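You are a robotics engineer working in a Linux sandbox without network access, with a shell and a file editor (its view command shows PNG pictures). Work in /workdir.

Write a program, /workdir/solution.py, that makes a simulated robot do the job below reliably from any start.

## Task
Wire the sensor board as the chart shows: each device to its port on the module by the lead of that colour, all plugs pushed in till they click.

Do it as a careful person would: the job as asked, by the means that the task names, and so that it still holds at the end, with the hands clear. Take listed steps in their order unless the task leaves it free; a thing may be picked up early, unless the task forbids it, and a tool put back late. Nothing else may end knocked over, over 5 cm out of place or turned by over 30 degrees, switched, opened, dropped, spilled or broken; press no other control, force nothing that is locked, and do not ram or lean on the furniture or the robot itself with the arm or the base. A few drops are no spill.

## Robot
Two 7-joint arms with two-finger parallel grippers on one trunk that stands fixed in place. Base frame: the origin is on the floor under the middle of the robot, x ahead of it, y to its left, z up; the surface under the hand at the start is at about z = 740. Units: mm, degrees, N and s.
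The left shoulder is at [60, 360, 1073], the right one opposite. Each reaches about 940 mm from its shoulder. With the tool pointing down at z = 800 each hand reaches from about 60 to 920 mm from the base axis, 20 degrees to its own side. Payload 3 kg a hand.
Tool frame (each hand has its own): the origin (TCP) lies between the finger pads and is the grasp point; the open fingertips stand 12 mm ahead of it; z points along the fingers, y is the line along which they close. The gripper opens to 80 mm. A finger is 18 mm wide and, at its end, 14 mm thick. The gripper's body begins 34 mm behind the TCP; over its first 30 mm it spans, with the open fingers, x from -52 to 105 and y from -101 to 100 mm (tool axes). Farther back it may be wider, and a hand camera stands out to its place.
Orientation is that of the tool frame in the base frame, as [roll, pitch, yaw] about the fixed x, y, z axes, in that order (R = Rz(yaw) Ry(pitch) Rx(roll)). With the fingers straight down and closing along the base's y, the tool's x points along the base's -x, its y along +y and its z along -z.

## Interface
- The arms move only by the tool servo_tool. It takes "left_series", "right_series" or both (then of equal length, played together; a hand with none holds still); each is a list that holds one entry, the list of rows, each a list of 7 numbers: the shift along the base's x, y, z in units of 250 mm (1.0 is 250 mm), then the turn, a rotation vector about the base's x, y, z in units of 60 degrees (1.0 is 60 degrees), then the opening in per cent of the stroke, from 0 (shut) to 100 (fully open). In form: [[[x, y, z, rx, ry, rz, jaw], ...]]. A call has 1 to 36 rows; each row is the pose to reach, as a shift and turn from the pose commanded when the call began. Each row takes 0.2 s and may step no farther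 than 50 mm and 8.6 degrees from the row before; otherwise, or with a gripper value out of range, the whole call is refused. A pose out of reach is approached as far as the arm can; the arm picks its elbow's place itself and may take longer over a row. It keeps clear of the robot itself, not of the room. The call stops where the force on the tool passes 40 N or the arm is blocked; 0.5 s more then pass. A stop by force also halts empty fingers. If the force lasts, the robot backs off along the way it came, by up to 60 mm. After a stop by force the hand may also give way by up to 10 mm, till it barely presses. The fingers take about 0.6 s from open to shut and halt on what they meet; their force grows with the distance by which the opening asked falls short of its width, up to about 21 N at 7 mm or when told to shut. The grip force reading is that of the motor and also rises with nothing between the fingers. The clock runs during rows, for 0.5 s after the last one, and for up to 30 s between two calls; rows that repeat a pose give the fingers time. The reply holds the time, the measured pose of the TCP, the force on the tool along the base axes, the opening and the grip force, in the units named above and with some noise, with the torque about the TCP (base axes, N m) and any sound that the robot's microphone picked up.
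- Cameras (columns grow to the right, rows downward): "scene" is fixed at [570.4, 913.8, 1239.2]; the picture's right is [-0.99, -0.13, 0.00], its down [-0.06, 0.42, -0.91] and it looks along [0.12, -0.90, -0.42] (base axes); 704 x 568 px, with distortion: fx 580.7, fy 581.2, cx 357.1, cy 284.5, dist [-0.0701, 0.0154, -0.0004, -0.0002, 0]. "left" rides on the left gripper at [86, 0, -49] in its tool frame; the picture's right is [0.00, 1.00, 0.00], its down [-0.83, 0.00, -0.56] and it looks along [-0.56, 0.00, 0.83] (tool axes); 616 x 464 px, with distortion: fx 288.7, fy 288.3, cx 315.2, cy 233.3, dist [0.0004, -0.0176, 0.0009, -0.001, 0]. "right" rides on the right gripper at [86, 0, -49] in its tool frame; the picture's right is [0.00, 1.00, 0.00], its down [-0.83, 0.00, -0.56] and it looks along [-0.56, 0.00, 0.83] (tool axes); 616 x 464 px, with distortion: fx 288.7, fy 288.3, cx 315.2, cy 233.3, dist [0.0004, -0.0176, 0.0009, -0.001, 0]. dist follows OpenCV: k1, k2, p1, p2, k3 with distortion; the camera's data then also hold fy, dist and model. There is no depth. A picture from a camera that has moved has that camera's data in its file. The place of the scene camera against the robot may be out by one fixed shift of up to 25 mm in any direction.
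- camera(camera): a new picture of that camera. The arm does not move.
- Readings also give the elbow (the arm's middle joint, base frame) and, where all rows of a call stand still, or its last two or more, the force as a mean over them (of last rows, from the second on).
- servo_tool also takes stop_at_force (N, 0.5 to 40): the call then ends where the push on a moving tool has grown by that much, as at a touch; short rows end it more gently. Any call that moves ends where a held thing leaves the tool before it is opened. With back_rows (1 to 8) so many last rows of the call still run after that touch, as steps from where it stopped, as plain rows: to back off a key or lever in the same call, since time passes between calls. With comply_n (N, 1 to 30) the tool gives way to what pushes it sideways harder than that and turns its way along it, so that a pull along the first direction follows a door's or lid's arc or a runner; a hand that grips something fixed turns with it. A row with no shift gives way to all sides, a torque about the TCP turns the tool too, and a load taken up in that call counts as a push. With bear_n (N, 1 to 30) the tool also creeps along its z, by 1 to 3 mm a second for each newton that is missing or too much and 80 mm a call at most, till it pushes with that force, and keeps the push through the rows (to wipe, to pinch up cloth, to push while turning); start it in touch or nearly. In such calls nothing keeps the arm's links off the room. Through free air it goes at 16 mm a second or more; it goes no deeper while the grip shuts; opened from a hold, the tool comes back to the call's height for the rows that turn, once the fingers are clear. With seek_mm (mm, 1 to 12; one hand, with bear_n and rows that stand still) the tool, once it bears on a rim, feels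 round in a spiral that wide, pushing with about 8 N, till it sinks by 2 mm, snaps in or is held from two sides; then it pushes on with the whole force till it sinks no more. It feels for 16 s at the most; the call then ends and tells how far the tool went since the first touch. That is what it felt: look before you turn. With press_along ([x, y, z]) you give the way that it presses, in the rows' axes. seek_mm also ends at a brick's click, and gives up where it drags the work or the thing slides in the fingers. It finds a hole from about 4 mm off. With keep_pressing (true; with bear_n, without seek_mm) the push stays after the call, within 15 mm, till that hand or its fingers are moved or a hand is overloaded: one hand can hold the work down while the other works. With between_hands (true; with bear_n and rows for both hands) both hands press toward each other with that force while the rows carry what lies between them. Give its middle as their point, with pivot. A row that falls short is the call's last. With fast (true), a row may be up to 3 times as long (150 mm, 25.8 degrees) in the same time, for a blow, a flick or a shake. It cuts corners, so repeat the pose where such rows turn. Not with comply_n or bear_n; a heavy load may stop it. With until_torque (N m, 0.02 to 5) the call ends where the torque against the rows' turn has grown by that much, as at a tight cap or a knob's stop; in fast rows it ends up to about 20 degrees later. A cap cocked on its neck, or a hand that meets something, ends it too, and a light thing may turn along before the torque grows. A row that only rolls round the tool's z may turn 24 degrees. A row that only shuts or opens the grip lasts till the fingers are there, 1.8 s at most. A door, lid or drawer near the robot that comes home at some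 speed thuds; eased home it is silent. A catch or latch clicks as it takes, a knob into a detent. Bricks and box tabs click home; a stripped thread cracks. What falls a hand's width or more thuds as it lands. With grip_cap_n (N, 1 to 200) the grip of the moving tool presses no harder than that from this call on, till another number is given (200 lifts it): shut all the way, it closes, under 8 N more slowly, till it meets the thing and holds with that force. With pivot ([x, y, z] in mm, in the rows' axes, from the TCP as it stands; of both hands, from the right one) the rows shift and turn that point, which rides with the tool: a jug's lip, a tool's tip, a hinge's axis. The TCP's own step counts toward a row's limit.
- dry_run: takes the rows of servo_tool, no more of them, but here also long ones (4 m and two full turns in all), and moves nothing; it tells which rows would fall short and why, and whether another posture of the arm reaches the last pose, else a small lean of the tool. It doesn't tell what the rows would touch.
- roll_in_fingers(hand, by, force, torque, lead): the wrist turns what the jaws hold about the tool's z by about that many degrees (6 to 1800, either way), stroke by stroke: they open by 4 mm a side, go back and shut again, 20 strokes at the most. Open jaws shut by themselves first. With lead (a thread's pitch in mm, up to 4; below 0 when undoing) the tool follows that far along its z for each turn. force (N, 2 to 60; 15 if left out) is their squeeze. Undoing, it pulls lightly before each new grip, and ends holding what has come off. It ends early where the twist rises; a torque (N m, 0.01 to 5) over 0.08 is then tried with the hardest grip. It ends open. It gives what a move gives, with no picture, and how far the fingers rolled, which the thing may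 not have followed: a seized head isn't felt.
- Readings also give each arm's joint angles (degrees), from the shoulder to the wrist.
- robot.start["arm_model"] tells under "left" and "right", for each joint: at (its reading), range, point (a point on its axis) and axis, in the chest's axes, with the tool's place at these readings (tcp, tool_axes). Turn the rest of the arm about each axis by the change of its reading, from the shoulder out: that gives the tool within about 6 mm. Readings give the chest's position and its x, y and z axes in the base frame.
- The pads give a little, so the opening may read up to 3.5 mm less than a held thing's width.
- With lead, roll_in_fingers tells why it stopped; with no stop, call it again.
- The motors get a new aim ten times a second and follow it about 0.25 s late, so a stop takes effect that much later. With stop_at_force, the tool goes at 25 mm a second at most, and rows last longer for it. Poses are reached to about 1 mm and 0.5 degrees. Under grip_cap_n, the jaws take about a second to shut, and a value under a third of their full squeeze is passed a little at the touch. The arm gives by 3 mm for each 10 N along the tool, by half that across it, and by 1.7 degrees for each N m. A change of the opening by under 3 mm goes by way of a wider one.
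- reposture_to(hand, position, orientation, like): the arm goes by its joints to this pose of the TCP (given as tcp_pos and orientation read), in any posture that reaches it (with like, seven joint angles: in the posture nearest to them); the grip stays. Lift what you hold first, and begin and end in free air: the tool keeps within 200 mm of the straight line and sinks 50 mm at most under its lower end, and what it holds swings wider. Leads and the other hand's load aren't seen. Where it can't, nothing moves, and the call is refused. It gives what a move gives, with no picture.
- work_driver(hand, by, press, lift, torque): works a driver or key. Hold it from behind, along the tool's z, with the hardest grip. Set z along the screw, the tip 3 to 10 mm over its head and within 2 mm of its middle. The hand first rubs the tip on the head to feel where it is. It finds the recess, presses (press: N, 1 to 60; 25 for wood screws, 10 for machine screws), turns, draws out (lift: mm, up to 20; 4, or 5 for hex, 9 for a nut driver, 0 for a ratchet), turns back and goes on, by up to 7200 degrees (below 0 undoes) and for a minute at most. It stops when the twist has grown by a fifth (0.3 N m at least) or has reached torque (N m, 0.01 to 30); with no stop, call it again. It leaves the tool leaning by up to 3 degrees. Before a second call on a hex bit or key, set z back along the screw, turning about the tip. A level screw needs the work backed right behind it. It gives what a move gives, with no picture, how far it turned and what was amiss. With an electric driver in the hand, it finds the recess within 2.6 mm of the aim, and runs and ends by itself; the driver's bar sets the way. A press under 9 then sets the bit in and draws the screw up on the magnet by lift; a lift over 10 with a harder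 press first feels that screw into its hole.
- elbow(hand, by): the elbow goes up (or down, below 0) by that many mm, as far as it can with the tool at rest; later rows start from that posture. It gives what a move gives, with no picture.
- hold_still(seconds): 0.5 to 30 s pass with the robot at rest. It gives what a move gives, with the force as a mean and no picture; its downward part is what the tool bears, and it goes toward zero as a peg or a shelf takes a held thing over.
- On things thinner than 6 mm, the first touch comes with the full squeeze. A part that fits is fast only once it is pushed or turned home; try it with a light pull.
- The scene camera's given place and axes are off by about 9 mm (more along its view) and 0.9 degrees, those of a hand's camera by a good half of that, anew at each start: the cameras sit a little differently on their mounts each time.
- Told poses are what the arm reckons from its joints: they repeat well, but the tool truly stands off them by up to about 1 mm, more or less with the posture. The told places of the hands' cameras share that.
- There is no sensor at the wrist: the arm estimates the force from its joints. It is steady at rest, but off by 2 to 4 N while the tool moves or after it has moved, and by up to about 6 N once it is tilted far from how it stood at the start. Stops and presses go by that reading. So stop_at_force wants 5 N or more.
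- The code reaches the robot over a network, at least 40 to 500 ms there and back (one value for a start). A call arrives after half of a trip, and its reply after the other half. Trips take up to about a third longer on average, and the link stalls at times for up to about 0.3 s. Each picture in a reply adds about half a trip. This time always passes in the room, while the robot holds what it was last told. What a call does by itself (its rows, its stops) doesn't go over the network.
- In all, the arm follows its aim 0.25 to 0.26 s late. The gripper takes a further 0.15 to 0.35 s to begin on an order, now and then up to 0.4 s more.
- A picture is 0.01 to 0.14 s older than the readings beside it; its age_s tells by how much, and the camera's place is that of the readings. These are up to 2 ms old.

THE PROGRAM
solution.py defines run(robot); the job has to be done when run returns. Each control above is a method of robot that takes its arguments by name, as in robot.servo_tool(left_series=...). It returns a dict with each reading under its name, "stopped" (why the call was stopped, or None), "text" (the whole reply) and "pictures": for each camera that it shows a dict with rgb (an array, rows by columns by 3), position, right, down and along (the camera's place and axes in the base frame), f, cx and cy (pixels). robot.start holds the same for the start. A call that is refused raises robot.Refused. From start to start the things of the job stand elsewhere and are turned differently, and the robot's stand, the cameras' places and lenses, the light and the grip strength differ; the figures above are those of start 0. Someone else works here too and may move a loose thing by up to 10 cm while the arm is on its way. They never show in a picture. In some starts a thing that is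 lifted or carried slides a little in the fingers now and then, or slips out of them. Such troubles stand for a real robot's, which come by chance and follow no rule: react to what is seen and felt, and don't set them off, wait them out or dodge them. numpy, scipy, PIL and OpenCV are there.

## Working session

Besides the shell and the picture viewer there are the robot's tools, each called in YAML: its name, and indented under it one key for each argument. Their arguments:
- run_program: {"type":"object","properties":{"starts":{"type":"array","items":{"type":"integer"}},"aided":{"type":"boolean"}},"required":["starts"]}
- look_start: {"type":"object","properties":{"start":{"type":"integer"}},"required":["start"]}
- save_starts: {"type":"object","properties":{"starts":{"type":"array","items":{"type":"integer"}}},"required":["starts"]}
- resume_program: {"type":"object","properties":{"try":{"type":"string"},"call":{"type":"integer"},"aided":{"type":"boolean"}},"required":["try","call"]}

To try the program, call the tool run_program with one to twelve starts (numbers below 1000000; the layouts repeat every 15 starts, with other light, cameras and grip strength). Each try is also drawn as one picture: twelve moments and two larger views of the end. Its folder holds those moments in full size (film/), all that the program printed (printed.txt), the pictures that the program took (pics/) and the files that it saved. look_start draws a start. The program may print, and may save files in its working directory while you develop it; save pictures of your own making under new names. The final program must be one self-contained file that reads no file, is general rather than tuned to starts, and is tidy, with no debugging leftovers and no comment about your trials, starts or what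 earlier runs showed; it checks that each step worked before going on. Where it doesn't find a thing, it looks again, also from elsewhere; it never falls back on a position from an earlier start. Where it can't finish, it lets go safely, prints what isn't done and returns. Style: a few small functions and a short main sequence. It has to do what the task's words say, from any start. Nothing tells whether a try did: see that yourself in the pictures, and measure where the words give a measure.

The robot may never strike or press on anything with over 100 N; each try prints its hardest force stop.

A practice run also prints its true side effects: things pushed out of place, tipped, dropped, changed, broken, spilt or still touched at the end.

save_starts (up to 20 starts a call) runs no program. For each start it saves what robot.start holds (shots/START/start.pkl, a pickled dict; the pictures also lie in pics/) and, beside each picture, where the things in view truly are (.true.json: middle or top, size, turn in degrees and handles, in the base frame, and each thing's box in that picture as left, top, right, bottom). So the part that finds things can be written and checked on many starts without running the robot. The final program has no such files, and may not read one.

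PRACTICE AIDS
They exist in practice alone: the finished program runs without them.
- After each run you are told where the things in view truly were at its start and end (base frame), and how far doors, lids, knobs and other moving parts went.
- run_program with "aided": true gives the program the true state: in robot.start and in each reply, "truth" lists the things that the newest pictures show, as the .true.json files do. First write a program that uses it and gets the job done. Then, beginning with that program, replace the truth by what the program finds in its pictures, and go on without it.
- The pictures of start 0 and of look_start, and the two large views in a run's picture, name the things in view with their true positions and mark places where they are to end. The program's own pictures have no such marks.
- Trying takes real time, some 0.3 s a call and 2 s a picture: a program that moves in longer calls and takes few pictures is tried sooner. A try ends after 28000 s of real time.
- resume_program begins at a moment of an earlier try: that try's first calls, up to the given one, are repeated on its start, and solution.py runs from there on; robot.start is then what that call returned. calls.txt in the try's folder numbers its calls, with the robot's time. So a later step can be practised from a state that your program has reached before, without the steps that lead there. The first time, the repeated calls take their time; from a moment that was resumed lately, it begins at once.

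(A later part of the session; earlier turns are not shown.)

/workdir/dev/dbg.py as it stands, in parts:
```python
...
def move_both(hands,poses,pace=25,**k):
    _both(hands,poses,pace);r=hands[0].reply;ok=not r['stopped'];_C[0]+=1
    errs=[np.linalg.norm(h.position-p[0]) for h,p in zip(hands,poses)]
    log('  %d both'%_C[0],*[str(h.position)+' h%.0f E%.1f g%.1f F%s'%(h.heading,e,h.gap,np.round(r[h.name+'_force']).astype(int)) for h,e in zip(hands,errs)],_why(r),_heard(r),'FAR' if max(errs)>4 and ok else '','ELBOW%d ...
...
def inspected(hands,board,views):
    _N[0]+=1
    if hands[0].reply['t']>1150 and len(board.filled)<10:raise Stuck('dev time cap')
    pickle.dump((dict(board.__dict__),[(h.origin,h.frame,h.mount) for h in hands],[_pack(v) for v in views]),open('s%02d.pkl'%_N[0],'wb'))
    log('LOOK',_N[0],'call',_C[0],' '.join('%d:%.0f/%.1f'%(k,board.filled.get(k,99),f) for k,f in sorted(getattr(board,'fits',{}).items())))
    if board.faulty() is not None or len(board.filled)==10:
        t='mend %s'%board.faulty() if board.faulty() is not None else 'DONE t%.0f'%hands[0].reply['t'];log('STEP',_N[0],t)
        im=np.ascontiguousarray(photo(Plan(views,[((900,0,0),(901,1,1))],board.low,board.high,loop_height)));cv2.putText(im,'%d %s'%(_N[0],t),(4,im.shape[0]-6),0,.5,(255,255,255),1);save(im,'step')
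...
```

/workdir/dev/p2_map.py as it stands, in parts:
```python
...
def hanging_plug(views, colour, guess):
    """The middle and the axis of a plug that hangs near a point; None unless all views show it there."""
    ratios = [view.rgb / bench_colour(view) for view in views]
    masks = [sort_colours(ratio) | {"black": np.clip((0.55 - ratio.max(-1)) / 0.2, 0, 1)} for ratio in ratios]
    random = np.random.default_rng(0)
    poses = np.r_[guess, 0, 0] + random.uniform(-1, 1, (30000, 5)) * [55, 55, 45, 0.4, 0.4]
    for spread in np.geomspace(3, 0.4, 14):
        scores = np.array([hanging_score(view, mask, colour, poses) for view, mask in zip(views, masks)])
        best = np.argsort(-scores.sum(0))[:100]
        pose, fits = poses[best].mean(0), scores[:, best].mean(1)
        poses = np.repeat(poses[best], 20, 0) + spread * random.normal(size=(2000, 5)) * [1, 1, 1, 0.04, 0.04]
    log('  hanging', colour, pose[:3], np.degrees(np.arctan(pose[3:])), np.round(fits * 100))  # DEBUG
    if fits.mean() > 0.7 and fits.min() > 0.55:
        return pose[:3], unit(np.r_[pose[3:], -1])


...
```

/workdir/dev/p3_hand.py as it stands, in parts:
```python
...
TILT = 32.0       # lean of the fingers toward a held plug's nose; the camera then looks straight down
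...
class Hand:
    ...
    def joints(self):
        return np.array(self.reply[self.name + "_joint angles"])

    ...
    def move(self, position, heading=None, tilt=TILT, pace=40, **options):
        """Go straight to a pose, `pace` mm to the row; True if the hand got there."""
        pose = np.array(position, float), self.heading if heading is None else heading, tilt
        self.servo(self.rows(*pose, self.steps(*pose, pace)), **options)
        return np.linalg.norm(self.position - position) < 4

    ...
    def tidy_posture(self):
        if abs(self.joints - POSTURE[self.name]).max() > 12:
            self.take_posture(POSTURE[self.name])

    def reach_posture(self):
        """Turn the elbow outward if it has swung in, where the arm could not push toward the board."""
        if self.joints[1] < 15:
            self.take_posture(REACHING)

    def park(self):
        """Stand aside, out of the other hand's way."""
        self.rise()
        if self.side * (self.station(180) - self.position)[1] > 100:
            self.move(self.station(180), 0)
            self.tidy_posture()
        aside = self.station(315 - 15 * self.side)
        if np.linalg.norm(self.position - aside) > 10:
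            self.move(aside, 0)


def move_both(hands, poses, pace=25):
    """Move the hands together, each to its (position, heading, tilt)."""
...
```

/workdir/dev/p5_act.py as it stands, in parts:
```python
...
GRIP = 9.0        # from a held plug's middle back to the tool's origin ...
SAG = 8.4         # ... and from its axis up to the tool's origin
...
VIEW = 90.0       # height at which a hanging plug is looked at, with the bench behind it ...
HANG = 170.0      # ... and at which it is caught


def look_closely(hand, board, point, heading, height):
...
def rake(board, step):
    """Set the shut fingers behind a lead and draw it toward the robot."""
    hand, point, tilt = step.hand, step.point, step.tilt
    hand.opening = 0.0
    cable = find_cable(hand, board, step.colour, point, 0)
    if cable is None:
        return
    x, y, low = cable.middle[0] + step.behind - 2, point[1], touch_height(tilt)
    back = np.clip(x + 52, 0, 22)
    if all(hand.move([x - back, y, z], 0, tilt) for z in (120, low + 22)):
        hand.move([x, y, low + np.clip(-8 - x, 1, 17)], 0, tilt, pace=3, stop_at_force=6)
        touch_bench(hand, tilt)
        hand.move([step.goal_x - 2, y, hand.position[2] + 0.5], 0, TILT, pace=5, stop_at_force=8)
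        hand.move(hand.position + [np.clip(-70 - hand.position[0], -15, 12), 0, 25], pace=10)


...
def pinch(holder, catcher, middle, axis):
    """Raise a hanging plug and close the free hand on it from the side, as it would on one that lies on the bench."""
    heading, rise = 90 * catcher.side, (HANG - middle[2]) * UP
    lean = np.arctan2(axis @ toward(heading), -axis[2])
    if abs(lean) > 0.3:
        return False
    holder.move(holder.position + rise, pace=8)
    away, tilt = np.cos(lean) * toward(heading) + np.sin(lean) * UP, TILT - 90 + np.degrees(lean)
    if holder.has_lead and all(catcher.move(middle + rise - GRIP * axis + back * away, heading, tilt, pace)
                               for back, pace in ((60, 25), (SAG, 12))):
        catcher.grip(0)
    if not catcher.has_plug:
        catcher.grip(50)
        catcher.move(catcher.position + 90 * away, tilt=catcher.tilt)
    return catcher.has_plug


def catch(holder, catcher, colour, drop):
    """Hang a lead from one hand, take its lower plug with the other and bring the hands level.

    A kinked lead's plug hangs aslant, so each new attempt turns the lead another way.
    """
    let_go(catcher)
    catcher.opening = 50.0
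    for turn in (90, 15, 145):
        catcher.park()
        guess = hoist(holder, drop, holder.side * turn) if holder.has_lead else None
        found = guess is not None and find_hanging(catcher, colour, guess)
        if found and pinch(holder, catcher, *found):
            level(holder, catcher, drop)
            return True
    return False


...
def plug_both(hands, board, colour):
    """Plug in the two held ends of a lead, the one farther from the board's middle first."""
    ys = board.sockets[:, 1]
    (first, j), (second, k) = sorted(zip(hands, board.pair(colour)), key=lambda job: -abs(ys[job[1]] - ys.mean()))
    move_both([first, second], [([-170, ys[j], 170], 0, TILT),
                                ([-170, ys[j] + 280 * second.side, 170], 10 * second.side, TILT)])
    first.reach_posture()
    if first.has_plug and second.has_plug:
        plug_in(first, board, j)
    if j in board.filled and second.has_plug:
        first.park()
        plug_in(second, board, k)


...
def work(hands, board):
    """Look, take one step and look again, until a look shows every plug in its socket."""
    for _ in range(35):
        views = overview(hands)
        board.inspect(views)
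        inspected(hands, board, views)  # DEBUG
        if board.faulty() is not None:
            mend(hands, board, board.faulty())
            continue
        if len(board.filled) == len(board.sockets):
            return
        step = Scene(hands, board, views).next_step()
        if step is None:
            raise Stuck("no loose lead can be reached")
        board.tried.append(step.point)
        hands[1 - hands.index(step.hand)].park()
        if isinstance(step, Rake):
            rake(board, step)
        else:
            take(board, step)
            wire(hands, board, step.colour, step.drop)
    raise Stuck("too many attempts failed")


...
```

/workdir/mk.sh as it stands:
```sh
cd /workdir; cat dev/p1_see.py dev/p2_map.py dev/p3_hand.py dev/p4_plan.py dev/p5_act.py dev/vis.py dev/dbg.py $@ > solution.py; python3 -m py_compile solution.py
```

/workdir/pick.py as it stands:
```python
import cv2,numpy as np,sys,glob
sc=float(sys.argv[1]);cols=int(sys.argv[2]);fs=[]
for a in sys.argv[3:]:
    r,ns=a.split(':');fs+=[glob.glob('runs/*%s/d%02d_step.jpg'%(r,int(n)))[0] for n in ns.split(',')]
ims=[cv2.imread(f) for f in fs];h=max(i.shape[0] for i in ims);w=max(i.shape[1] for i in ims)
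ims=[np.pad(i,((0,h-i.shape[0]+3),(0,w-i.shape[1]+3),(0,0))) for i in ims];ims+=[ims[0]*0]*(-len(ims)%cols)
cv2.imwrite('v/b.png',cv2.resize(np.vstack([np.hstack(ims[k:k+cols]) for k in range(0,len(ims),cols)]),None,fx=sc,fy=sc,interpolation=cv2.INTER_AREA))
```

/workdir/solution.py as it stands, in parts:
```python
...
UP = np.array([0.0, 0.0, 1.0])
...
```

```bash
cd /workdir; cp -r dev dev_old4; python3 - <<'EOF'
import re
def sub(f,a,b):
    s=open(f).read();assert s.count(a)==1,(f,a,s.count(a));open(f,'w').write(s.replace(a,b))
P3,P5,P2='dev/p3_hand.py','dev/p5_act.py','dev/p2_map.py'
sub(P3,"""            self.move(aside, 0)
""","""            self.move(aside, 0)
        if self.joints[1] < 5:
            self.tidy_posture()
""")
sub(P5,"""    move_both([first, second], [([-170, ys[j], 170], 0, TILT),
                                ([-170, ys[j] + 280 * second.side, 170], 10 * second.side, TILT)])
    first.reach_posture()
""","""    for y in sorted({min(ys[j], 280), ys[j]}):      # far out, a swung-in arm is at its limits and may not turn over
        move_both([first, second], [([-170, y, 170], 0, TILT), ([-170, y + 280 * second.side, 170], 10 * second.side, TILT)])
        first.reach_posture()
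""")
sub(P5,"for turn in (90, 15, 145):","for turn in (90, 15, 55):")
sub(P5,"""    heading, rise = 90 * catcher.side, (HANG - middle[2]) * UP
""","""    heading, before = 90 * catcher.side, holder.position
""")
sub(P5,"""    holder.move(holder.position + rise, pace=8)
""","""    holder.move(before + (HANG - middle[2]) * UP, pace=8)
    grip = middle + holder.position - before - GRIP * axis
""")
sub(P5,"""    if holder.has_lead and all(catcher.move(middle + rise - GRIP * axis + back * away, heading, tilt, pace)
                               for back, pace in ((60, 25), (SAG, 12))):""","""    if holder.has_lead and all(catcher.move(grip + back * away, heading, tilt, pace) for back, pace in ((60, 25), (SAG, 12))):""")
sub(P5,"0, tilt, pace=3, stop_at_force=6)","0, tilt, pace=2, stop_at_force=6)")
sub(P2,"fits.min() > 0.55","fits.min() > 0.6")
sub(P5,"    for _ in range(35):\n","    while hands[0].reply[\"t\"] < PATIENCE:\n")
sub(P5,"""HANG = 170.0      # ... and at which it is caught
""","""HANG = 170.0      # ... and at which it is caught
PATIENCE = 3600   # seconds after which the job is given up
""")
EOF
sed -i "s/hands\[0\].reply\['t'\]>1150/hands[0].reply['t']>1400/" dev/dbg.py; sh mk.sh; grep -n "PATIENCE\|1400" solution.py
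```

```text
790:PATIENCE = 3600   # seconds after which the job is given up
1035:    while hands[0].reply["t"] < PATIENCE:
1126:    if hands[0].reply['t']>1400 and len(board.filled)<10:raise Stuck('dev time cap')
```

run_program:
  starts: [45,46,47,48,49,50,51,52,55,57]

```text
start 45: the program ran to its end; ended at 1161 s after 522 calls; force stops 0; side effects: none; picture: runs/023_start45/film.png
truly, at the start (base frame, mm): yellow lead middle [762.0, 215.0, 743.0]; yellow plug middle [797.0, 444.0, 747.0], turned 158.0 degrees; yellow plug middle [708.0, -11.0, 747.0], turned 155.0 degrees; green lead middle [557.0, 108.0, 743.0]; green plug middle [560.0, 340.0, 747.0], turned 166.0 degrees; green plug middle [553.0, -124.0, 747.0], turned 165.0 degrees; purple lead middle [758.0, 74.0, 744.0]; purple plug middle [727.0, 304.0, 747.0], turned 13.0 degrees; purple plug middle [756.0, -158.0, 747.0], turned 179.0 degrees; orange lead middle [601.0, 20.0, 743.0]; orange plug middle [601.0, 252.0, 747.0], turned 155.0 degrees; orange plug middle [599.0, -213.0, 747.0], turned 167.0 degrees; black lead middle [647.0, 84.0, 743.0]; black plug middle [660.0, 316.0, 747.0], turned 164.0 degrees; black plug middle [633.0, -148.0, 747.0], turned 162.0 degrees; spray bottle trigger middle [307.0, 730.0, 1155.0], turned to -0.0 degrees (shut 0.0, open 20.0)
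truly, at the end (base frame, mm): yellow lead middle [647.0, 239.0, 763.0]; yellow plug middle [747.0, 375.0, 791.0], turned -92.0 degrees; yellow plug middle [748.0, 108.0, 790.0], turned 90.0 degrees; green lead middle [628.0, 231.0, 763.0]; green plug middle [748.0, 302.0, 790.0], turned -62.0 degrees; green plug middle [747.0, 150.0, 790.0], turned 87.0 degrees; purple lead middle [646.0, 99.0, 768.0]; purple plug middle [748.0, 231.0, 790.0], turned -90.0 degrees; purple plug middle [747.0, -18.0, 790.0], turned -91.0 degrees; orange lead middle [634.0, -39.0, 765.0]; orange plug middle [747.0, 66.0, 790.0], turned -77.0 degrees; orange plug middle [747.0, -145.0, 790.0], turned -90.0 degrees; black lead middle [629.0, -138.0, 764.0]; black plug middle [747.0, -60.0, 790.0], turned 109.0 degrees; black plug middle [747.0, -220.0, 790.0], turned 99.0 degrees
truly, parts that move: spray bottle trigger turns from 0 (shut) to 20 (open) degrees: -0 at the start, -0 to -0 on the way, -0 at the end

start 46: the program ran to its end; ended at 1013 s after 431 calls; force stops 0; side effects: none; picture: runs/023_start46/film.png
truly, at the start (base frame, mm): yellow lead middle [740.0, 16.0, 743.0]; yellow plug middle [736.0, 248.0, 747.0], turned 156.0 degrees; yellow plug middle [742.0, -217.0, 747.0], turned 168.0 degrees; green lead middle [614.0, 198.0, 744.0]; green plug middle [672.0, 423.0, 747.0], turned 151.0 degrees; green plug middle [543.0, -23.0, 747.0], turned -179.0 degrees; purple lead middle [629.0, 122.0, 744.0]; purple plug middle [616.0, 353.0, 747.0], turned 5.0 degrees; purple plug middle [626.0, -111.0, 747.0], turned -179.0 degrees; orange lead middle [586.0, 23.0, 743.0]; orange plug middle [588.0, 255.0, 747.0], turned 141.0 degrees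; orange plug middle [594.0, -210.0, 747.0], turned 163.0 degrees; black lead middle [698.0, 124.0, 743.0]; black plug middle [721.0, 355.0, 747.0], turned 162.0 degrees; black plug middle [675.0, -108.0, 747.0], turned 160.0 degrees
truly, at the end (base frame, mm): yellow lead middle [648.0, 238.0, 770.0]; yellow plug middle [747.0, 375.0, 789.0], turned 104.0 degrees; yellow plug middle [747.0, 108.0, 790.0], turned 108.0 degrees; green lead middle [629.0, 219.0, 760.0]; green plug middle [747.0, 303.0, 790.0], turned 7.0 degrees; green plug middle [746.0, 150.0, 789.0], turned 145.0 degrees; purple lead middle [640.0, 106.0, 763.0]; purple plug middle [747.0, 231.0, 790.0], turned -90.0 degrees; purple plug middle [747.0, -18.0, 790.0], turned -91.0 degrees; orange lead middle [636.0, -31.0, 769.0]; orange plug middle [747.0, 66.0, 790.0], turned -89.0 degrees; orange plug middle [747.0, -145.0, 789.0], turned -89.0 degrees; black lead middle [629.0, -149.0, 763.0]; black plug middle [747.0, -61.0, 790.0], turned 161.0 degrees; black plug middle [747.0, -220.0, 790.0], turned -28.0 degrees

start 47: the program ran to its end; ended at 831 s after 368 calls; force stops 0; side effects: none; picture: runs/023_start47/film.png
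truly, at the start (base frame, mm): yellow lead middle [726.0, 205.0, 743.0]; yellow plug middle [753.0, 436.0, 747.0], turned 142.0 degrees; yellow plug middle [698.0, -26.0, 747.0], turned 162.0 degrees; green lead middle [556.0, 81.0, 743.0]; green plug middle [557.0, 313.0, 747.0], turned 166.0 degrees; green plug middle [553.0, -152.0, 747.0], turned 166.0 degrees; purple lead middle [613.0, 108.0, 743.0]; purple plug middle [605.0, 341.0, 747.0], turned 146.0 degrees; purple plug middle [617.0, -124.0, 747.0], turned 168.0 degrees; orange lead middle [575.0, -27.0, 743.0]; orange plug middle [573.0, 206.0, 747.0], turned 149.0 degrees; orange plug middle [567.0, -259.0, 747.0], turned 158.0 degrees; black lead middle [749.0, 70.0, 743.0]; black plug middle [754.0, 303.0, 747.0], turned 166.0 degrees; black plug middle [744.0, -162.0, 747.0], turned 164.0 degrees
truly, at the end (base frame, mm): yellow lead middle [642.0, 242.0, 770.0]; yellow plug middle [747.0, 375.0, 790.0], turned -92.0 degrees; yellow plug middle [748.0, 108.0, 790.0], turned -62.0 degrees; green lead middle [628.0, 224.0, 762.0]; green plug middle [747.0, 302.0, 789.0], turned 39.0 degrees; green plug middle [748.0, 150.0, 790.0], turned -90.0 degrees; purple lead middle [640.0, 109.0, 763.0]; purple plug middle [747.0, 231.0, 789.0], turned -56.0 degrees; purple plug middle [747.0, -18.0, 789.0], turned 128.0 degrees; orange lead middle [634.0, -42.0, 764.0]; orange plug middle [747.0, 66.0, 790.0], turned 102.0 degrees; orange plug middle [747.0, -145.0, 790.0], turned 50.0 degrees; black lead middle [629.0, -145.0, 763.0]; black plug middle [747.0, -60.0, 790.0], turned 103.0 degrees; black plug middle [747.0, -220.0, 790.0], turned -112.0 degrees

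start 48: the program ran to its end; ended at 890 s after 328 calls; force stops 0; side effects: none; picture: runs/023_start48/film.png
truly, at the start (base frame, mm): yellow lead middle [718.0, 119.0, 745.0]; yellow plug middle [749.0, 339.0, 747.0], turned -179.0 degrees; yellow plug middle [574.0, -32.0, 748.0], turned -77.0 degrees; green lead middle [550.0, 85.0, 743.0]; green plug middle [541.0, 318.0, 747.0], turned 168.0 degrees; green plug middle [556.0, -147.0, 747.0], turned 170.0 degrees; purple lead middle [639.0, 111.0, 743.0]; purple plug middle [640.0, 344.0, 747.0], turned 149.0 degrees; purple plug middle [636.0, -121.0, 747.0], turned 168.0 degrees; orange lead middle [595.0, 27.0, 743.0]; orange plug middle [591.0, 259.0, 747.0], turned 153.0 degrees; orange plug middle [598.0, -206.0, 747.0], turned 170.0 degrees; black lead middle [731.0, -34.0, 743.0]; black plug middle [723.0, 199.0, 747.0], turned 165.0 degrees; black plug middle [737.0, -266.0, 747.0], turned 165.0 degrees; thumb nut middle [610.0, -495.0, 753.0], turned -90.0 degrees
truly, at the end (base frame, mm): yellow lead middle [643.0, 240.0, 768.0]; yellow plug middle [748.0, 374.0, 790.0], turned -91.0 degrees; yellow plug middle [747.0, 108.0, 790.0], turned -92.0 degrees; green lead middle [629.0, 225.0, 761.0]; green plug middle [748.0, 303.0, 790.0], turned -87.0 degrees; green plug middle [747.0, 150.0, 790.0], turned -87.0 degrees; purple lead middle [640.0, 104.0, 764.0]; purple plug middle [747.0, 231.0, 790.0], turned 107.0 degrees; purple plug middle [747.0, -18.0, 790.0], turned 41.0 degrees; orange lead middle [634.0, -42.0, 763.0]; orange plug middle [748.0, 66.0, 790.0], turned 88.0 degrees; orange plug middle [747.0, -145.0, 789.0], turned -136.0 degrees; black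 lead middle [628.0, -145.0, 765.0]; black plug middle [747.0, -60.0, 791.0], turned -98.0 degrees; black plug middle [747.0, -220.0, 790.0], turned -91.0 degrees

start 49: the program ran to its end; ended at 928 s after 542 calls; force stops 0; side effects: none; picture: runs/023_start49/film.png
truly, at the start (base frame, mm): yellow lead middle [743.0, 58.0, 743.0]; yellow plug middle [754.0, 290.0, 747.0], turned 152.0 degrees; yellow plug middle [731.0, -175.0, 747.0], turned 165.0 degrees; green lead middle [545.0, 85.0, 743.0]; green plug middle [549.0, 317.0, 747.0], turned 166.0 degrees; green plug middle [539.0, -148.0, 747.0], turned 165.0 degrees; purple lead middle [637.0, 135.0, 743.0]; purple plug middle [653.0, 367.0, 747.0], turned 147.0 degrees; purple plug middle [619.0, -97.0, 747.0], turned 161.0 degrees; orange lead middle [639.0, -82.0, 743.0]; orange plug middle [657.0, 150.0, 747.0], turned 140.0 degrees; orange plug middle [630.0, -314.0, 747.0], turned 161.0 degrees; black lead middle [672.0, 21.0, 743.0]; black plug middle [671.0, 254.0, 747.0], turned 167.0 degrees; black plug middle [672.0, -211.0, 747.0], turned 166.0 degrees; thumb nut middle [610.0, -495.0, 753.0], turned -90.0 degrees
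truly, at the end (base frame, mm): yellow lead middle [562.0, 31.0, 743.0]; yellow plug middle [581.0, 261.0, 747.0], turned 163.0 degrees; yellow plug middle [572.0, -199.0, 747.0], turned 165.0 degrees; green lead middle [630.0, 242.0, 766.0]; green plug middle [748.0, 303.0, 790.0], turned -69.0 degrees; green plug middle [748.0, 150.0, 790.0], turned 96.0 degrees; purple lead middle [641.0, 105.0, 760.0]; purple plug middle [747.0, 231.0, 789.0], turned -45.0 degrees; purple plug middle [747.0, -18.0, 789.0], turned 172.0 degrees; orange lead middle [633.0, -45.0, 765.0]; orange plug middle [747.0, 66.0, 790.0], turned -85.0 degrees; orange plug middle [747.0, -145.0, 790.0], turned -62.0 degrees; black lead middle [544.0, 26.0, 744.0]; black plug middle [565.0, 256.0, 748.0], turned 166.0 degrees; black plug middle [557.0, -205.0, 747.0], turned 4.0 degrees
Not done (no loose lead can be reached); leads not wired: yellow, black

start 50: the program ran to its end; ended at 1191 s after 544 calls; force stops 1, the hardest at 40 N; side effects: none; picture: runs/023_start50/film.png
truly, at the start (base frame, mm): yellow lead middle [709.0, 5.0, 743.0]; yellow plug middle [710.0, 237.0, 747.0], turned 155.0 degrees; yellow plug middle [706.0, -228.0, 747.0], turned 167.0 degrees; green lead middle [674.0, 122.0, 743.0]; green plug middle [666.0, 354.0, 747.0], turned 169.0 degrees; green plug middle [681.0, -111.0, 747.0], turned 168.0 degrees; purple lead middle [742.0, 112.0, 743.0]; purple plug middle [724.0, 344.0, 747.0], turned 160.0 degrees; purple plug middle [759.0, -120.0, 747.0], turned 172.0 degrees; orange lead middle [600.0, 30.0, 743.0]; orange plug middle [596.0, 262.0, 747.0], turned 156.0 degrees; orange plug middle [602.0, -203.0, 747.0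], turned 168.0 degrees; black lead middle [649.0, 28.0, 743.0]; black plug middle [661.0, 260.0, 747.0], turned 164.0 degrees; black plug middle [636.0, -205.0, 747.0], turned 163.0 degrees; thumb nut middle [610.0, -495.0, 753.0], turned -90.0 degrees
truly, at the end (base frame, mm): yellow lead middle [645.0, 248.0, 765.0]; yellow plug middle [747.0, 375.0, 789.0], turned 88.0 degrees; yellow plug middle [747.0, 108.0, 790.0], turned -90.0 degrees; green lead middle [632.0, 227.0, 759.0]; green plug middle [748.0, 303.0, 790.0], turned 90.0 degrees; green plug middle [747.0, 150.0, 789.0], turned 107.0 degrees; purple lead middle [640.0, 108.0, 764.0]; purple plug middle [747.0, 231.0, 790.0], turned 134.0 degrees; purple plug middle [747.0, -18.0, 790.0], turned 79.0 degrees; orange lead middle [634.0, -40.0, 763.0]; orange plug middle [747.0, 66.0, 789.0], turned -34.0 degrees; orange plug middle [747.0, -145.0, 790.0], turned 103.0 degrees; black lead middle [628.0, -141.0, 765.0]; black plug middle [747.0, -59.0, 790.0], turned -95.0 degrees; black plug middle [747.0, -220.0, 790.0], turned -87.0 degrees

start 51: the program ran to its end; ended at 861 s after 347 calls; force stops 0; side effects: none; picture: runs/023_start51/film.png
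truly, at the start (base frame, mm): yellow lead middle [716.0, 39.0, 743.0]; yellow plug middle [714.0, 271.0, 747.0], turned 147.0 degrees; yellow plug middle [727.0, -194.0, 747.0], turned 165.0 degrees; green lead middle [601.0, 161.0, 745.0]; green plug middle [576.0, 382.0, 747.0], turned 177.0 degrees; green plug middle [735.0, -5.0, 751.0], turned 55.0 degrees; purple lead middle [740.0, 153.0, 750.0]; purple plug middle [716.0, 384.0, 747.0], turned 5.0 degrees; purple plug middle [719.0, -73.0, 750.0], turned 172.0 degrees; orange lead middle [585.0, 26.0, 744.0]; orange plug middle [660.0, 243.0, 747.0], turned 140.0 degrees; orange plug middle [566.0, -203.0, 747.0], turned 175.0 degrees; black lead middle [736.0, -51.0, 744.0]; black plug middle [725.0, 181.0, 747.0], turned 178.0 degrees; black plug middle [757.0, -282.0, 747.0], turned 2.0 degrees
truly, at the end (base frame, mm): yellow lead middle [642.0, 241.0, 767.0]; yellow plug middle [747.0, 375.0, 790.0], turned -89.0 degrees; yellow plug middle [747.0, 108.0, 790.0], turned -94.0 degrees; green lead middle [629.0, 227.0, 760.0]; green plug middle [747.0, 303.0, 790.0], turned 88.0 degrees; green plug middle [747.0, 150.0, 789.0], turned 96.0 degrees; purple lead middle [639.0, 109.0, 765.0]; purple plug middle [746.0, 231.0, 789.0], turned 87.0 degrees; purple plug middle [747.0, -18.0, 790.0], turned 89.0 degrees; orange lead middle [634.0, -43.0, 761.0]; orange plug middle [747.0, 66.0, 790.0], turned 98.0 degrees; orange plug middle [747.0, -145.0, 789.0], turned 151.0 degrees; black lead middle [628.0, -145.0, 763.0]; black plug middle [747.0, -60.0, 789.0], turned -82.0 degrees; black plug middle [747.0, -220.0, 790.0], turned -91.0 degrees

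start 52: the program ran to its end; ended at 775 s after 348 calls; force stops 0; side effects: none; picture: runs/023_start52/film.png
truly, at the start (base frame, mm): yellow lead middle [714.0, 158.0, 743.0]; yellow plug middle [681.0, 388.0, 747.0], turned 163.0 degrees; yellow plug middle [746.0, -72.0, 747.0], turned 176.0 degrees; green lead middle [573.0, 137.0, 743.0]; green plug middle [594.0, 368.0, 747.0], turned 162.0 degrees; green plug middle [550.0, -95.0, 747.0], turned 160.0 degrees; purple lead middle [639.0, 134.0, 743.0]; purple plug middle [633.0, 367.0, 747.0], turned 157.0 degrees; purple plug middle [643.0, -98.0, 747.0], turned 169.0 degrees; orange lead middle [599.0, -62.0, 743.0]; orange plug middle [609.0, 171.0, 747.0], turned 153.0 degrees; orange plug middle [587.0, -294.0, 747.0], turned 165.0 degrees; black lead middle [763.0, -33.0, 743.0]; black plug middle [750.0, 199.0, 747.0], turned 170.0 degrees; black plug middle [775.0, -265.0, 747.0], turned 169.0 degrees
truly, at the end (base frame, mm): yellow lead middle [642.0, 244.0, 767.0]; yellow plug middle [747.0, 375.0, 789.0], turned -87.0 degrees; yellow plug middle [748.0, 108.0, 790.0], turned -90.0 degrees; green lead middle [629.0, 230.0, 763.0]; green plug middle [747.0, 302.0, 790.0], turned -134.0 degrees; green plug middle [747.0, 150.0, 790.0], turned 73.0 degrees; purple lead middle [640.0, 108.0, 763.0]; purple plug middle [747.0, 230.0, 791.0], turned -143.0 degrees; purple plug middle [747.0, -18.0, 789.0], turned 135.0 degrees; orange lead middle [633.0, -38.0, 761.0]; orange plug middle [747.0, 66.0, 789.0], turned 13.0 degrees; orange plug middle [747.0, -145.0, 789.0], turned 153.0 degrees; black lead middle [630.0, -147.0, 765.0]; black plug middle [747.0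, -60.0, 791.0], turned 88.0 degrees; black plug middle [747.0, -220.0, 789.0], turned 87.0 degrees

start 55: the program ran to its end; ended at 971 s after 409 calls; force stops 0; side effects: none; picture: runs/023_start55/film.png
truly, at the start (base frame, mm): yellow lead middle [710.0, 119.0, 743.0]; yellow plug middle [735.0, 350.0, 747.0], turned 149.0 degrees; yellow plug middle [684.0, -112.0, 747.0], turned 161.0 degrees; green lead middle [573.0, 141.0, 743.0]; green plug middle [573.0, 373.0, 747.0], turned 167.0 degrees; green plug middle [572.0, -92.0, 747.0], turned 166.0 degrees; purple lead middle [633.0, 113.0, 743.0]; purple plug middle [623.0, 345.0, 747.0], turned 158.0 degrees; purple plug middle [642.0, -119.0, 747.0], turned 170.0 degrees; orange lead middle [597.0, 21.0, 743.0]; orange plug middle [597.0, 253.0, 747.0], turned 155.0 degrees; orange plug middle [594.0, -212.0, 747.0], turned 167.0 degrees; black lead middle [756.0, -91.0, 743.0]; black plug middle [736.0, 140.0, 747.0], turned 172.0 degrees; black plug middle [774.0, -323.0, 747.0], turned 171.0 degrees; thumb nut middle [610.0, -495.0, 753.0], turned -90.0 degrees
truly, at the end (base frame, mm): yellow lead middle [643.0, 244.0, 767.0]; yellow plug middle [747.0, 375.0, 789.0], turned -61.0 degrees; yellow plug middle [748.0, 108.0, 790.0], turned 89.0 degrees; green lead middle [629.0, 230.0, 761.0]; green plug middle [747.0, 303.0, 789.0], turned -61.0 degrees; green plug middle [747.0, 150.0, 790.0], turned 120.0 degrees; purple lead middle [640.0, 108.0, 762.0]; purple plug middle [748.0, 231.0, 790.0], turned -76.0 degrees; purple plug middle [747.0, -18.0, 790.0], turned 110.0 degrees; orange lead middle [634.0, -43.0, 763.0]; orange plug middle [747.0, 65.0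, 790.0], turned 98.0 degrees; orange plug middle [747.0, -145.0, 790.0], turned 120.0 degrees; black lead middle [629.0, -141.0, 763.0]; black plug middle [747.0, -60.0, 791.0], turned 110.0 degrees; black plug middle [747.0, -220.0, 790.0], turned -73.0 degrees

start 57: the program ran to its end; ended at 791 s after 350 calls; force stops 0; side effects: none; picture: runs/023_start57/film.png
truly, at the start (base frame, mm): yellow lead middle [705.0, 131.0, 743.0]; yellow plug middle [717.0, 363.0, 747.0], turned 152.0 degrees; yellow plug middle [691.0, -102.0, 747.0], turned 164.0 degrees; green lead middle [542.0, 97.0, 743.0]; green plug middle [539.0, 330.0, 747.0], turned 168.0 degrees; green plug middle [545.0, -135.0, 747.0], turned 167.0 degrees; purple lead middle [621.0, 112.0, 743.0]; purple plug middle [599.0, 343.0, 747.0], turned 160.0 degrees; purple plug middle [641.0, -120.0, 747.0], turned 173.0 degrees; orange lead middle [592.0, 31.0, 743.0]; orange plug middle [581.0, 263.0, 747.0], turned 158.0 degrees; orange plug middle [601.0, -201.0, 747.0], turned 170.0 degrees; black lead middle [724.0, -51.0, 743.0]; black plug middle [741.0, 180.0, 747.0], turned 163.0 degrees; black plug middle [706.0, -283.0, 747.0], turned 162.0 degrees; spray bottle trigger middle [307.0, 730.0, 1155.0], turned to -0.0 degrees (shut 0.0, open 20.0)
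truly, at the end (base frame, mm): yellow lead middle [643.0, 244.0, 768.0]; yellow plug middle [748.0, 375.0, 790.0], turned -94.0 degrees; yellow plug middle [748.0, 108.0, 790.0], turned -116.0 degrees; green lead middle [628.0, 231.0, 762.0]; green plug middle [747.0, 303.0, 790.0], turned -51.0 degrees; green plug middle [747.0, 150.0, 791.0], turned 81.0 degrees; purple lead middle [641.0, 108.0, 762.0]; purple plug middle [748.0, 231.0, 790.0], turned -70.0 degrees; purple plug middle [747.0, -18.0, 790.0], turned 102.0 degrees; orange lead middle [634.0, -40.0, 765.0]; orange plug middle [747.0, 66.0, 790.0], turned -93.0 degrees; orange plug middle [747.0, -145.0, 790.0], turned 39.0 degrees; black lead middle [628.0, -145.0, 764.0]; black plug middle [747.0, -60.0, 790.0], turned -90.0 degrees; black plug middle [747.0, -221.0, 790.0], turned -91.0 degrees
truly, parts that move: spray bottle trigger turns from 0 (shut) to 20 (open) degrees: -0 at the start, -0 to -0 on the way, -0 at the end
```

```bash
cd /workdir; python3 lg.py '023*' | cut -c1-230
```

```text
023_start45 [chart 10 ygpgyopbob]
1 rake l purple (-6,194):
2 hold l black plug (-103,317): C(111,108|1,1) + +
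3 hold l orange plug (-164,251): c(49,-1|4,7) c(41,-40|12,6) C(117,114|0,-1) + +
4 rake l yellow (-11,336): FAR169l
5 rake l yellow (-54,265):
6 rake l purple (-85,242):
7 rake l purple (-161,198):
8 rake l purple (-162,151):
9 rake l purple (-167,129):
10 rake l purple (-172,111):
11 hold l yellow cable (-86,326): c(73,49|0,-1) C(108,93|1,1) C(111,107|1,-17) C(130,115|16,-4) + +
12 rake l purple (-158,103):
13 rake l purple (-175,94):
14 rake r purple (-98,-11):
15 rake r purple (-94,-27):
16 hold r purple cable (-147,-25): C(121,114|0,0) C(108,106|-1,12) R + +
17 hold l green plug (-205,343): C(112,109|0,2) + +
18 DONE t1160:
023_start46 [chart 10 ygpgyopbob]
1 rake r yellow (-24,-179):
2 hold l purple plug (-148,359): C(111,108|1,1) + +
3 hold r green plug (-221,-21): C(115,105|0,-3) left121b C(110,106|1,-2) R + +
4 rake r yellow (-86,-172):
5 hold r yellow cable (-149,-136): C(108,101|-3,0) C(118,111|-1,11) R x235 FAR237l C(105,101|1,-12) R + +
6 hold r black plug (-145,-58): C(97,85|1,-2) + +
7 rake r orange (-185,-161):
8 rake l orange (-173,198):
9 hold l orange cable (-206,153): C(116,114|2,0) C(110,107|1,-9) x413 + FAR416r +
10 DONE t1011:
023_start47 [chart 10 ygpgyopbob]
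1 rake r black (-19,-111):
2 rake l yellow (-34,266):
3 hold l green plug (-209,314): c(44,-5|21,42) c(52,-4|2,19) C(111,106|2,0) R + +
4 hold l purple plug (-158,342): C(111,105|1,2) R + +
5 rake r black (-86,-109):
6 rake l yellow (-54,276):
7 hold r orange plug (-199,-264): C(110,109|1,-2) + +
8 hold r black plug (-182,-155): C(90,78|2,-4) + +
9 rake l yellow (-52,324):
10 hold r yellow plug (-137,-30): C(116,105|1,-2) R + +
11 DONE t829:
023_start48 [chart 10 ygpgyopbob]
1 rake r black (-28,-181):
2 hold l green plug (-224,317): C(125,115|3,0) R + +
3 hold r purple plug (-128,-122): C(118,109|1,-2) R + +
4 hold r yellow cable (-210,48): C(121,116|2,-1) C(129,123|1,10) R + +
5 hold r orange plug (-173,-209): C(117,117|1,-1) + +
6 rake r black (-61,-225):
7 hold r black plug (-170,-284): C(114,102|2,-2) + +
8 DONE t887:
023_start49 [chart 10 ygpgyopbob]
1 rake l yellow (-11,194):
2 hold l purple plug (-110,369): C(116,104|2,2) R + +
3 hold l green plug (-214,318): C(120,119|1,1) R + +
4 rake r yellow (-65,28):
5 rake r yellow (-82,-107):
6 rake r yellow (-131,-157):
7 rake r yellow (-161,-127):
8 hold r orange plug (-147,-306): C(121,118|1,-2) + +
9 rake r yellow (-171,-139):
10 rake r yellow (-164,-46):
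11 rake l yellow (-132,102):
12 rake l yellow (-149,123):
13 rake l yellow (-127,184):
14 rake l yellow (-122,234):
15 rake l yellow (-157,228):
16 mend 8: POP357 +
17 rake l yellow (-164,209):
18 rake l yellow (-174,237):
19 rake l yellow (-176,262):
20 rake l yellow (-177,267):
21 rake l yellow (-178,272):
22 rake l yellow (-181,267):
23 rake l yellow (-182,268):
24 rake l yellow (-184,268):
25 rake l yellow (-184,268):
26 rake l yellow (-188,266):
27 rake l yellow (-186,185):
28 rake l yellow (-181,257):
29 none:
023_start50 [chart 10 ygpgyopbob]
1 rake r yellow (-53,-102):
2 rake l purple (-27,192):
3 rake r yellow (-52,-182):
4 hold l orange plug (-168,262): C(111,97|1,2) + +
5 rake l purple (-56,299):
6 rake l purple (-160,293):
7 rake l purple (-175,296): passed162l
8 rake l purple (-178,279):
9 rake l purple (-167,244):
10 rake r black (-124,-162):
11 hold r black plug (-170,-210): C(124,110|1,-2) + +
12 rake l purple (-176,229):
13 rake l purple (-139,119):
14 hold l green cable (-226,257): C(91,78|0,0) C(105,101|6,-16) R + +
15 hold l purple plug (-228,370): C(117,111|1,2) R + +
16 rake l yellow (-159,91):
17 rake r yellow (-139,-42):
18 rake r yellow (-165,-31):
19 rake r yellow (-117,-181):
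20 hold r yellow cable (-152,-158): C(95,76|0,0) C(110,105|0,17) C(111,102|17,6) R + +
21 DONE t1190:
023_start51 [chart 10 ygpgyopbob]
1 rake l purple (-44,338):
2 rake r black (-14,-180):
3 hold r orange plug (-199,-206): C(117,113|1,-2) + +
4 hold l green plug (-167,428): C(118,113|1,3) + +
5 rake l purple (-71,340):
6 hold l purple plug (-192,375): C(113,112|0,2) R + +
7 rake r yellow (-75,-115):
8 hold r yellow plug (-154,-198): C(117,112|1,-2) R + +
9 rake r black (-61,-233):
10 hold r black plug (-170,-284): C(102,90|2,-4) + +
11 DONE t860:
023_start52 [chart 10 ygpgyopbob]
1 rake l black (-12,156):
2 rake r black (-17,-87):
3 rake r black (-15,-107):
4 hold r orange plug (-178,-300): C(100,83|1,-3) + +
5 hold l purple plug (-131,370): C(109,105|1,1) + +
6 hold l green plug (-170,373): C(113,111|1,2) + +
7 rake l yellow (-86,336):
8 hold l yellow plug (-165,386): C(116,113|1,0) R + +
9 rake r black (-55,-166):
10 hold r black plug (-131,-260): C(102,98|-1,0) + +
11 DONE t773:
023_start55 [chart 10 ygpgyopbob]
1 rake l yellow (-37,266):
2 rake r black (-14,-109): FAR61r
3 rake r black (-4,-260):
4 hold l purple plug (-142,348): c(66,46|-2,-6) C(102,61|4,2) R + +
5 hold l green plug (-191,378): C(122,112|1,2) R + +
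6 hold r orange plug (-171,-216): C(122,121|1,-2) + +
7 hold r black cable (-86,-283): C(105,77|1,-2) C(101,96|5,5) R + FAR292l FAR293l
8 mend 9: POP307 C(119,106|0,-10) + +
9 rake l yellow (-63,256):
10 hold l yellow plug (-137,352): C(118,115|0,1) R + +
11 DONE t967:
023_start57 [chart 10 ygpgyopbob]
1 rake l yellow (-49,337):
2 rake l yellow (-52,313):
3 rake r black (-53,-218):
4 hold l purple plug (-166,346): C(110,103|1,2) R + +
5 hold l orange plug (-184,264): C(117,114|1,1) + +
6 hold l green plug (-227,332): C(111,109|1,3) R x208 + FAR209l FAR211l +
7 rake r black (-81,-235):
8 hold r black plug (-195,-261): C(127,117|1,-2) + +
9 rake l yellow (-84,330):
10 hold l yellow plug (-170,352): C(113,112|1,1) R + +
11 DONE t791:
```

```bash
cd /workdir; python3 pick.py 0.53 3 023_start49:1,2,3,4,5,6,7,8,9,10,11,13,15,16,17,20,27,29
```

```text
(no output)
```

View /workdir/v/b.png

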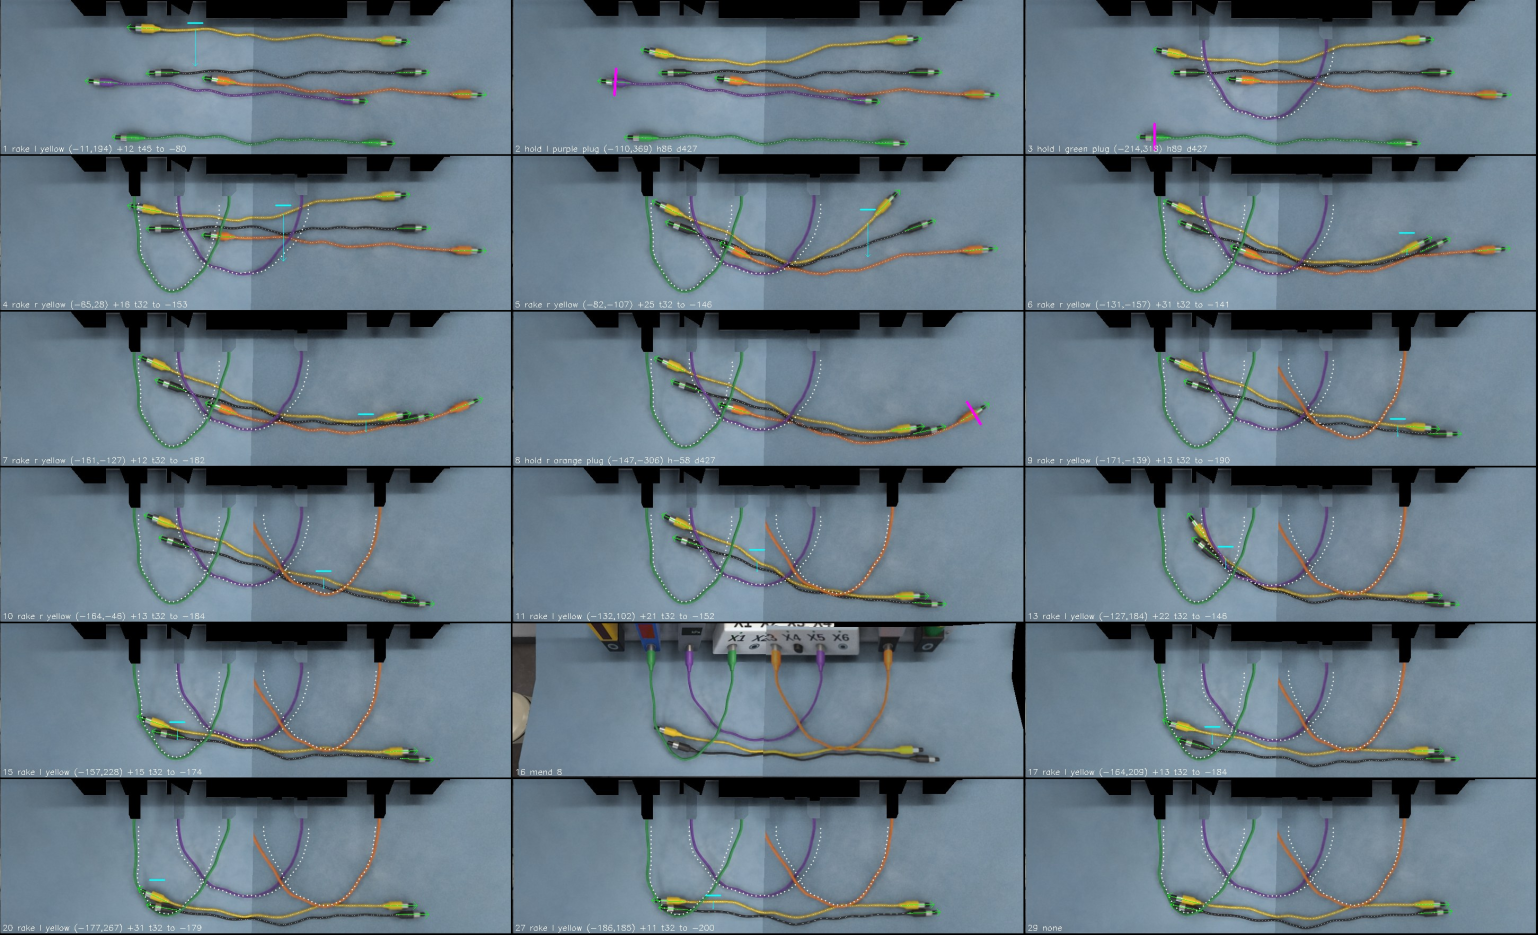

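```bash
cd /workdir; python3 pick.py 0.53 3 023_start45:2,3,4,5,6,7,8,10,11,12,13,14,15,16 023_start46:6,7,8,9; cp v/b.png v/b1.png;  python3 pick.py 0.53 3 023_start50:1,3,4,5,6,7,8,9,10,11,12,13,14,15,16,17,19,20
```

```text
(no output)
```

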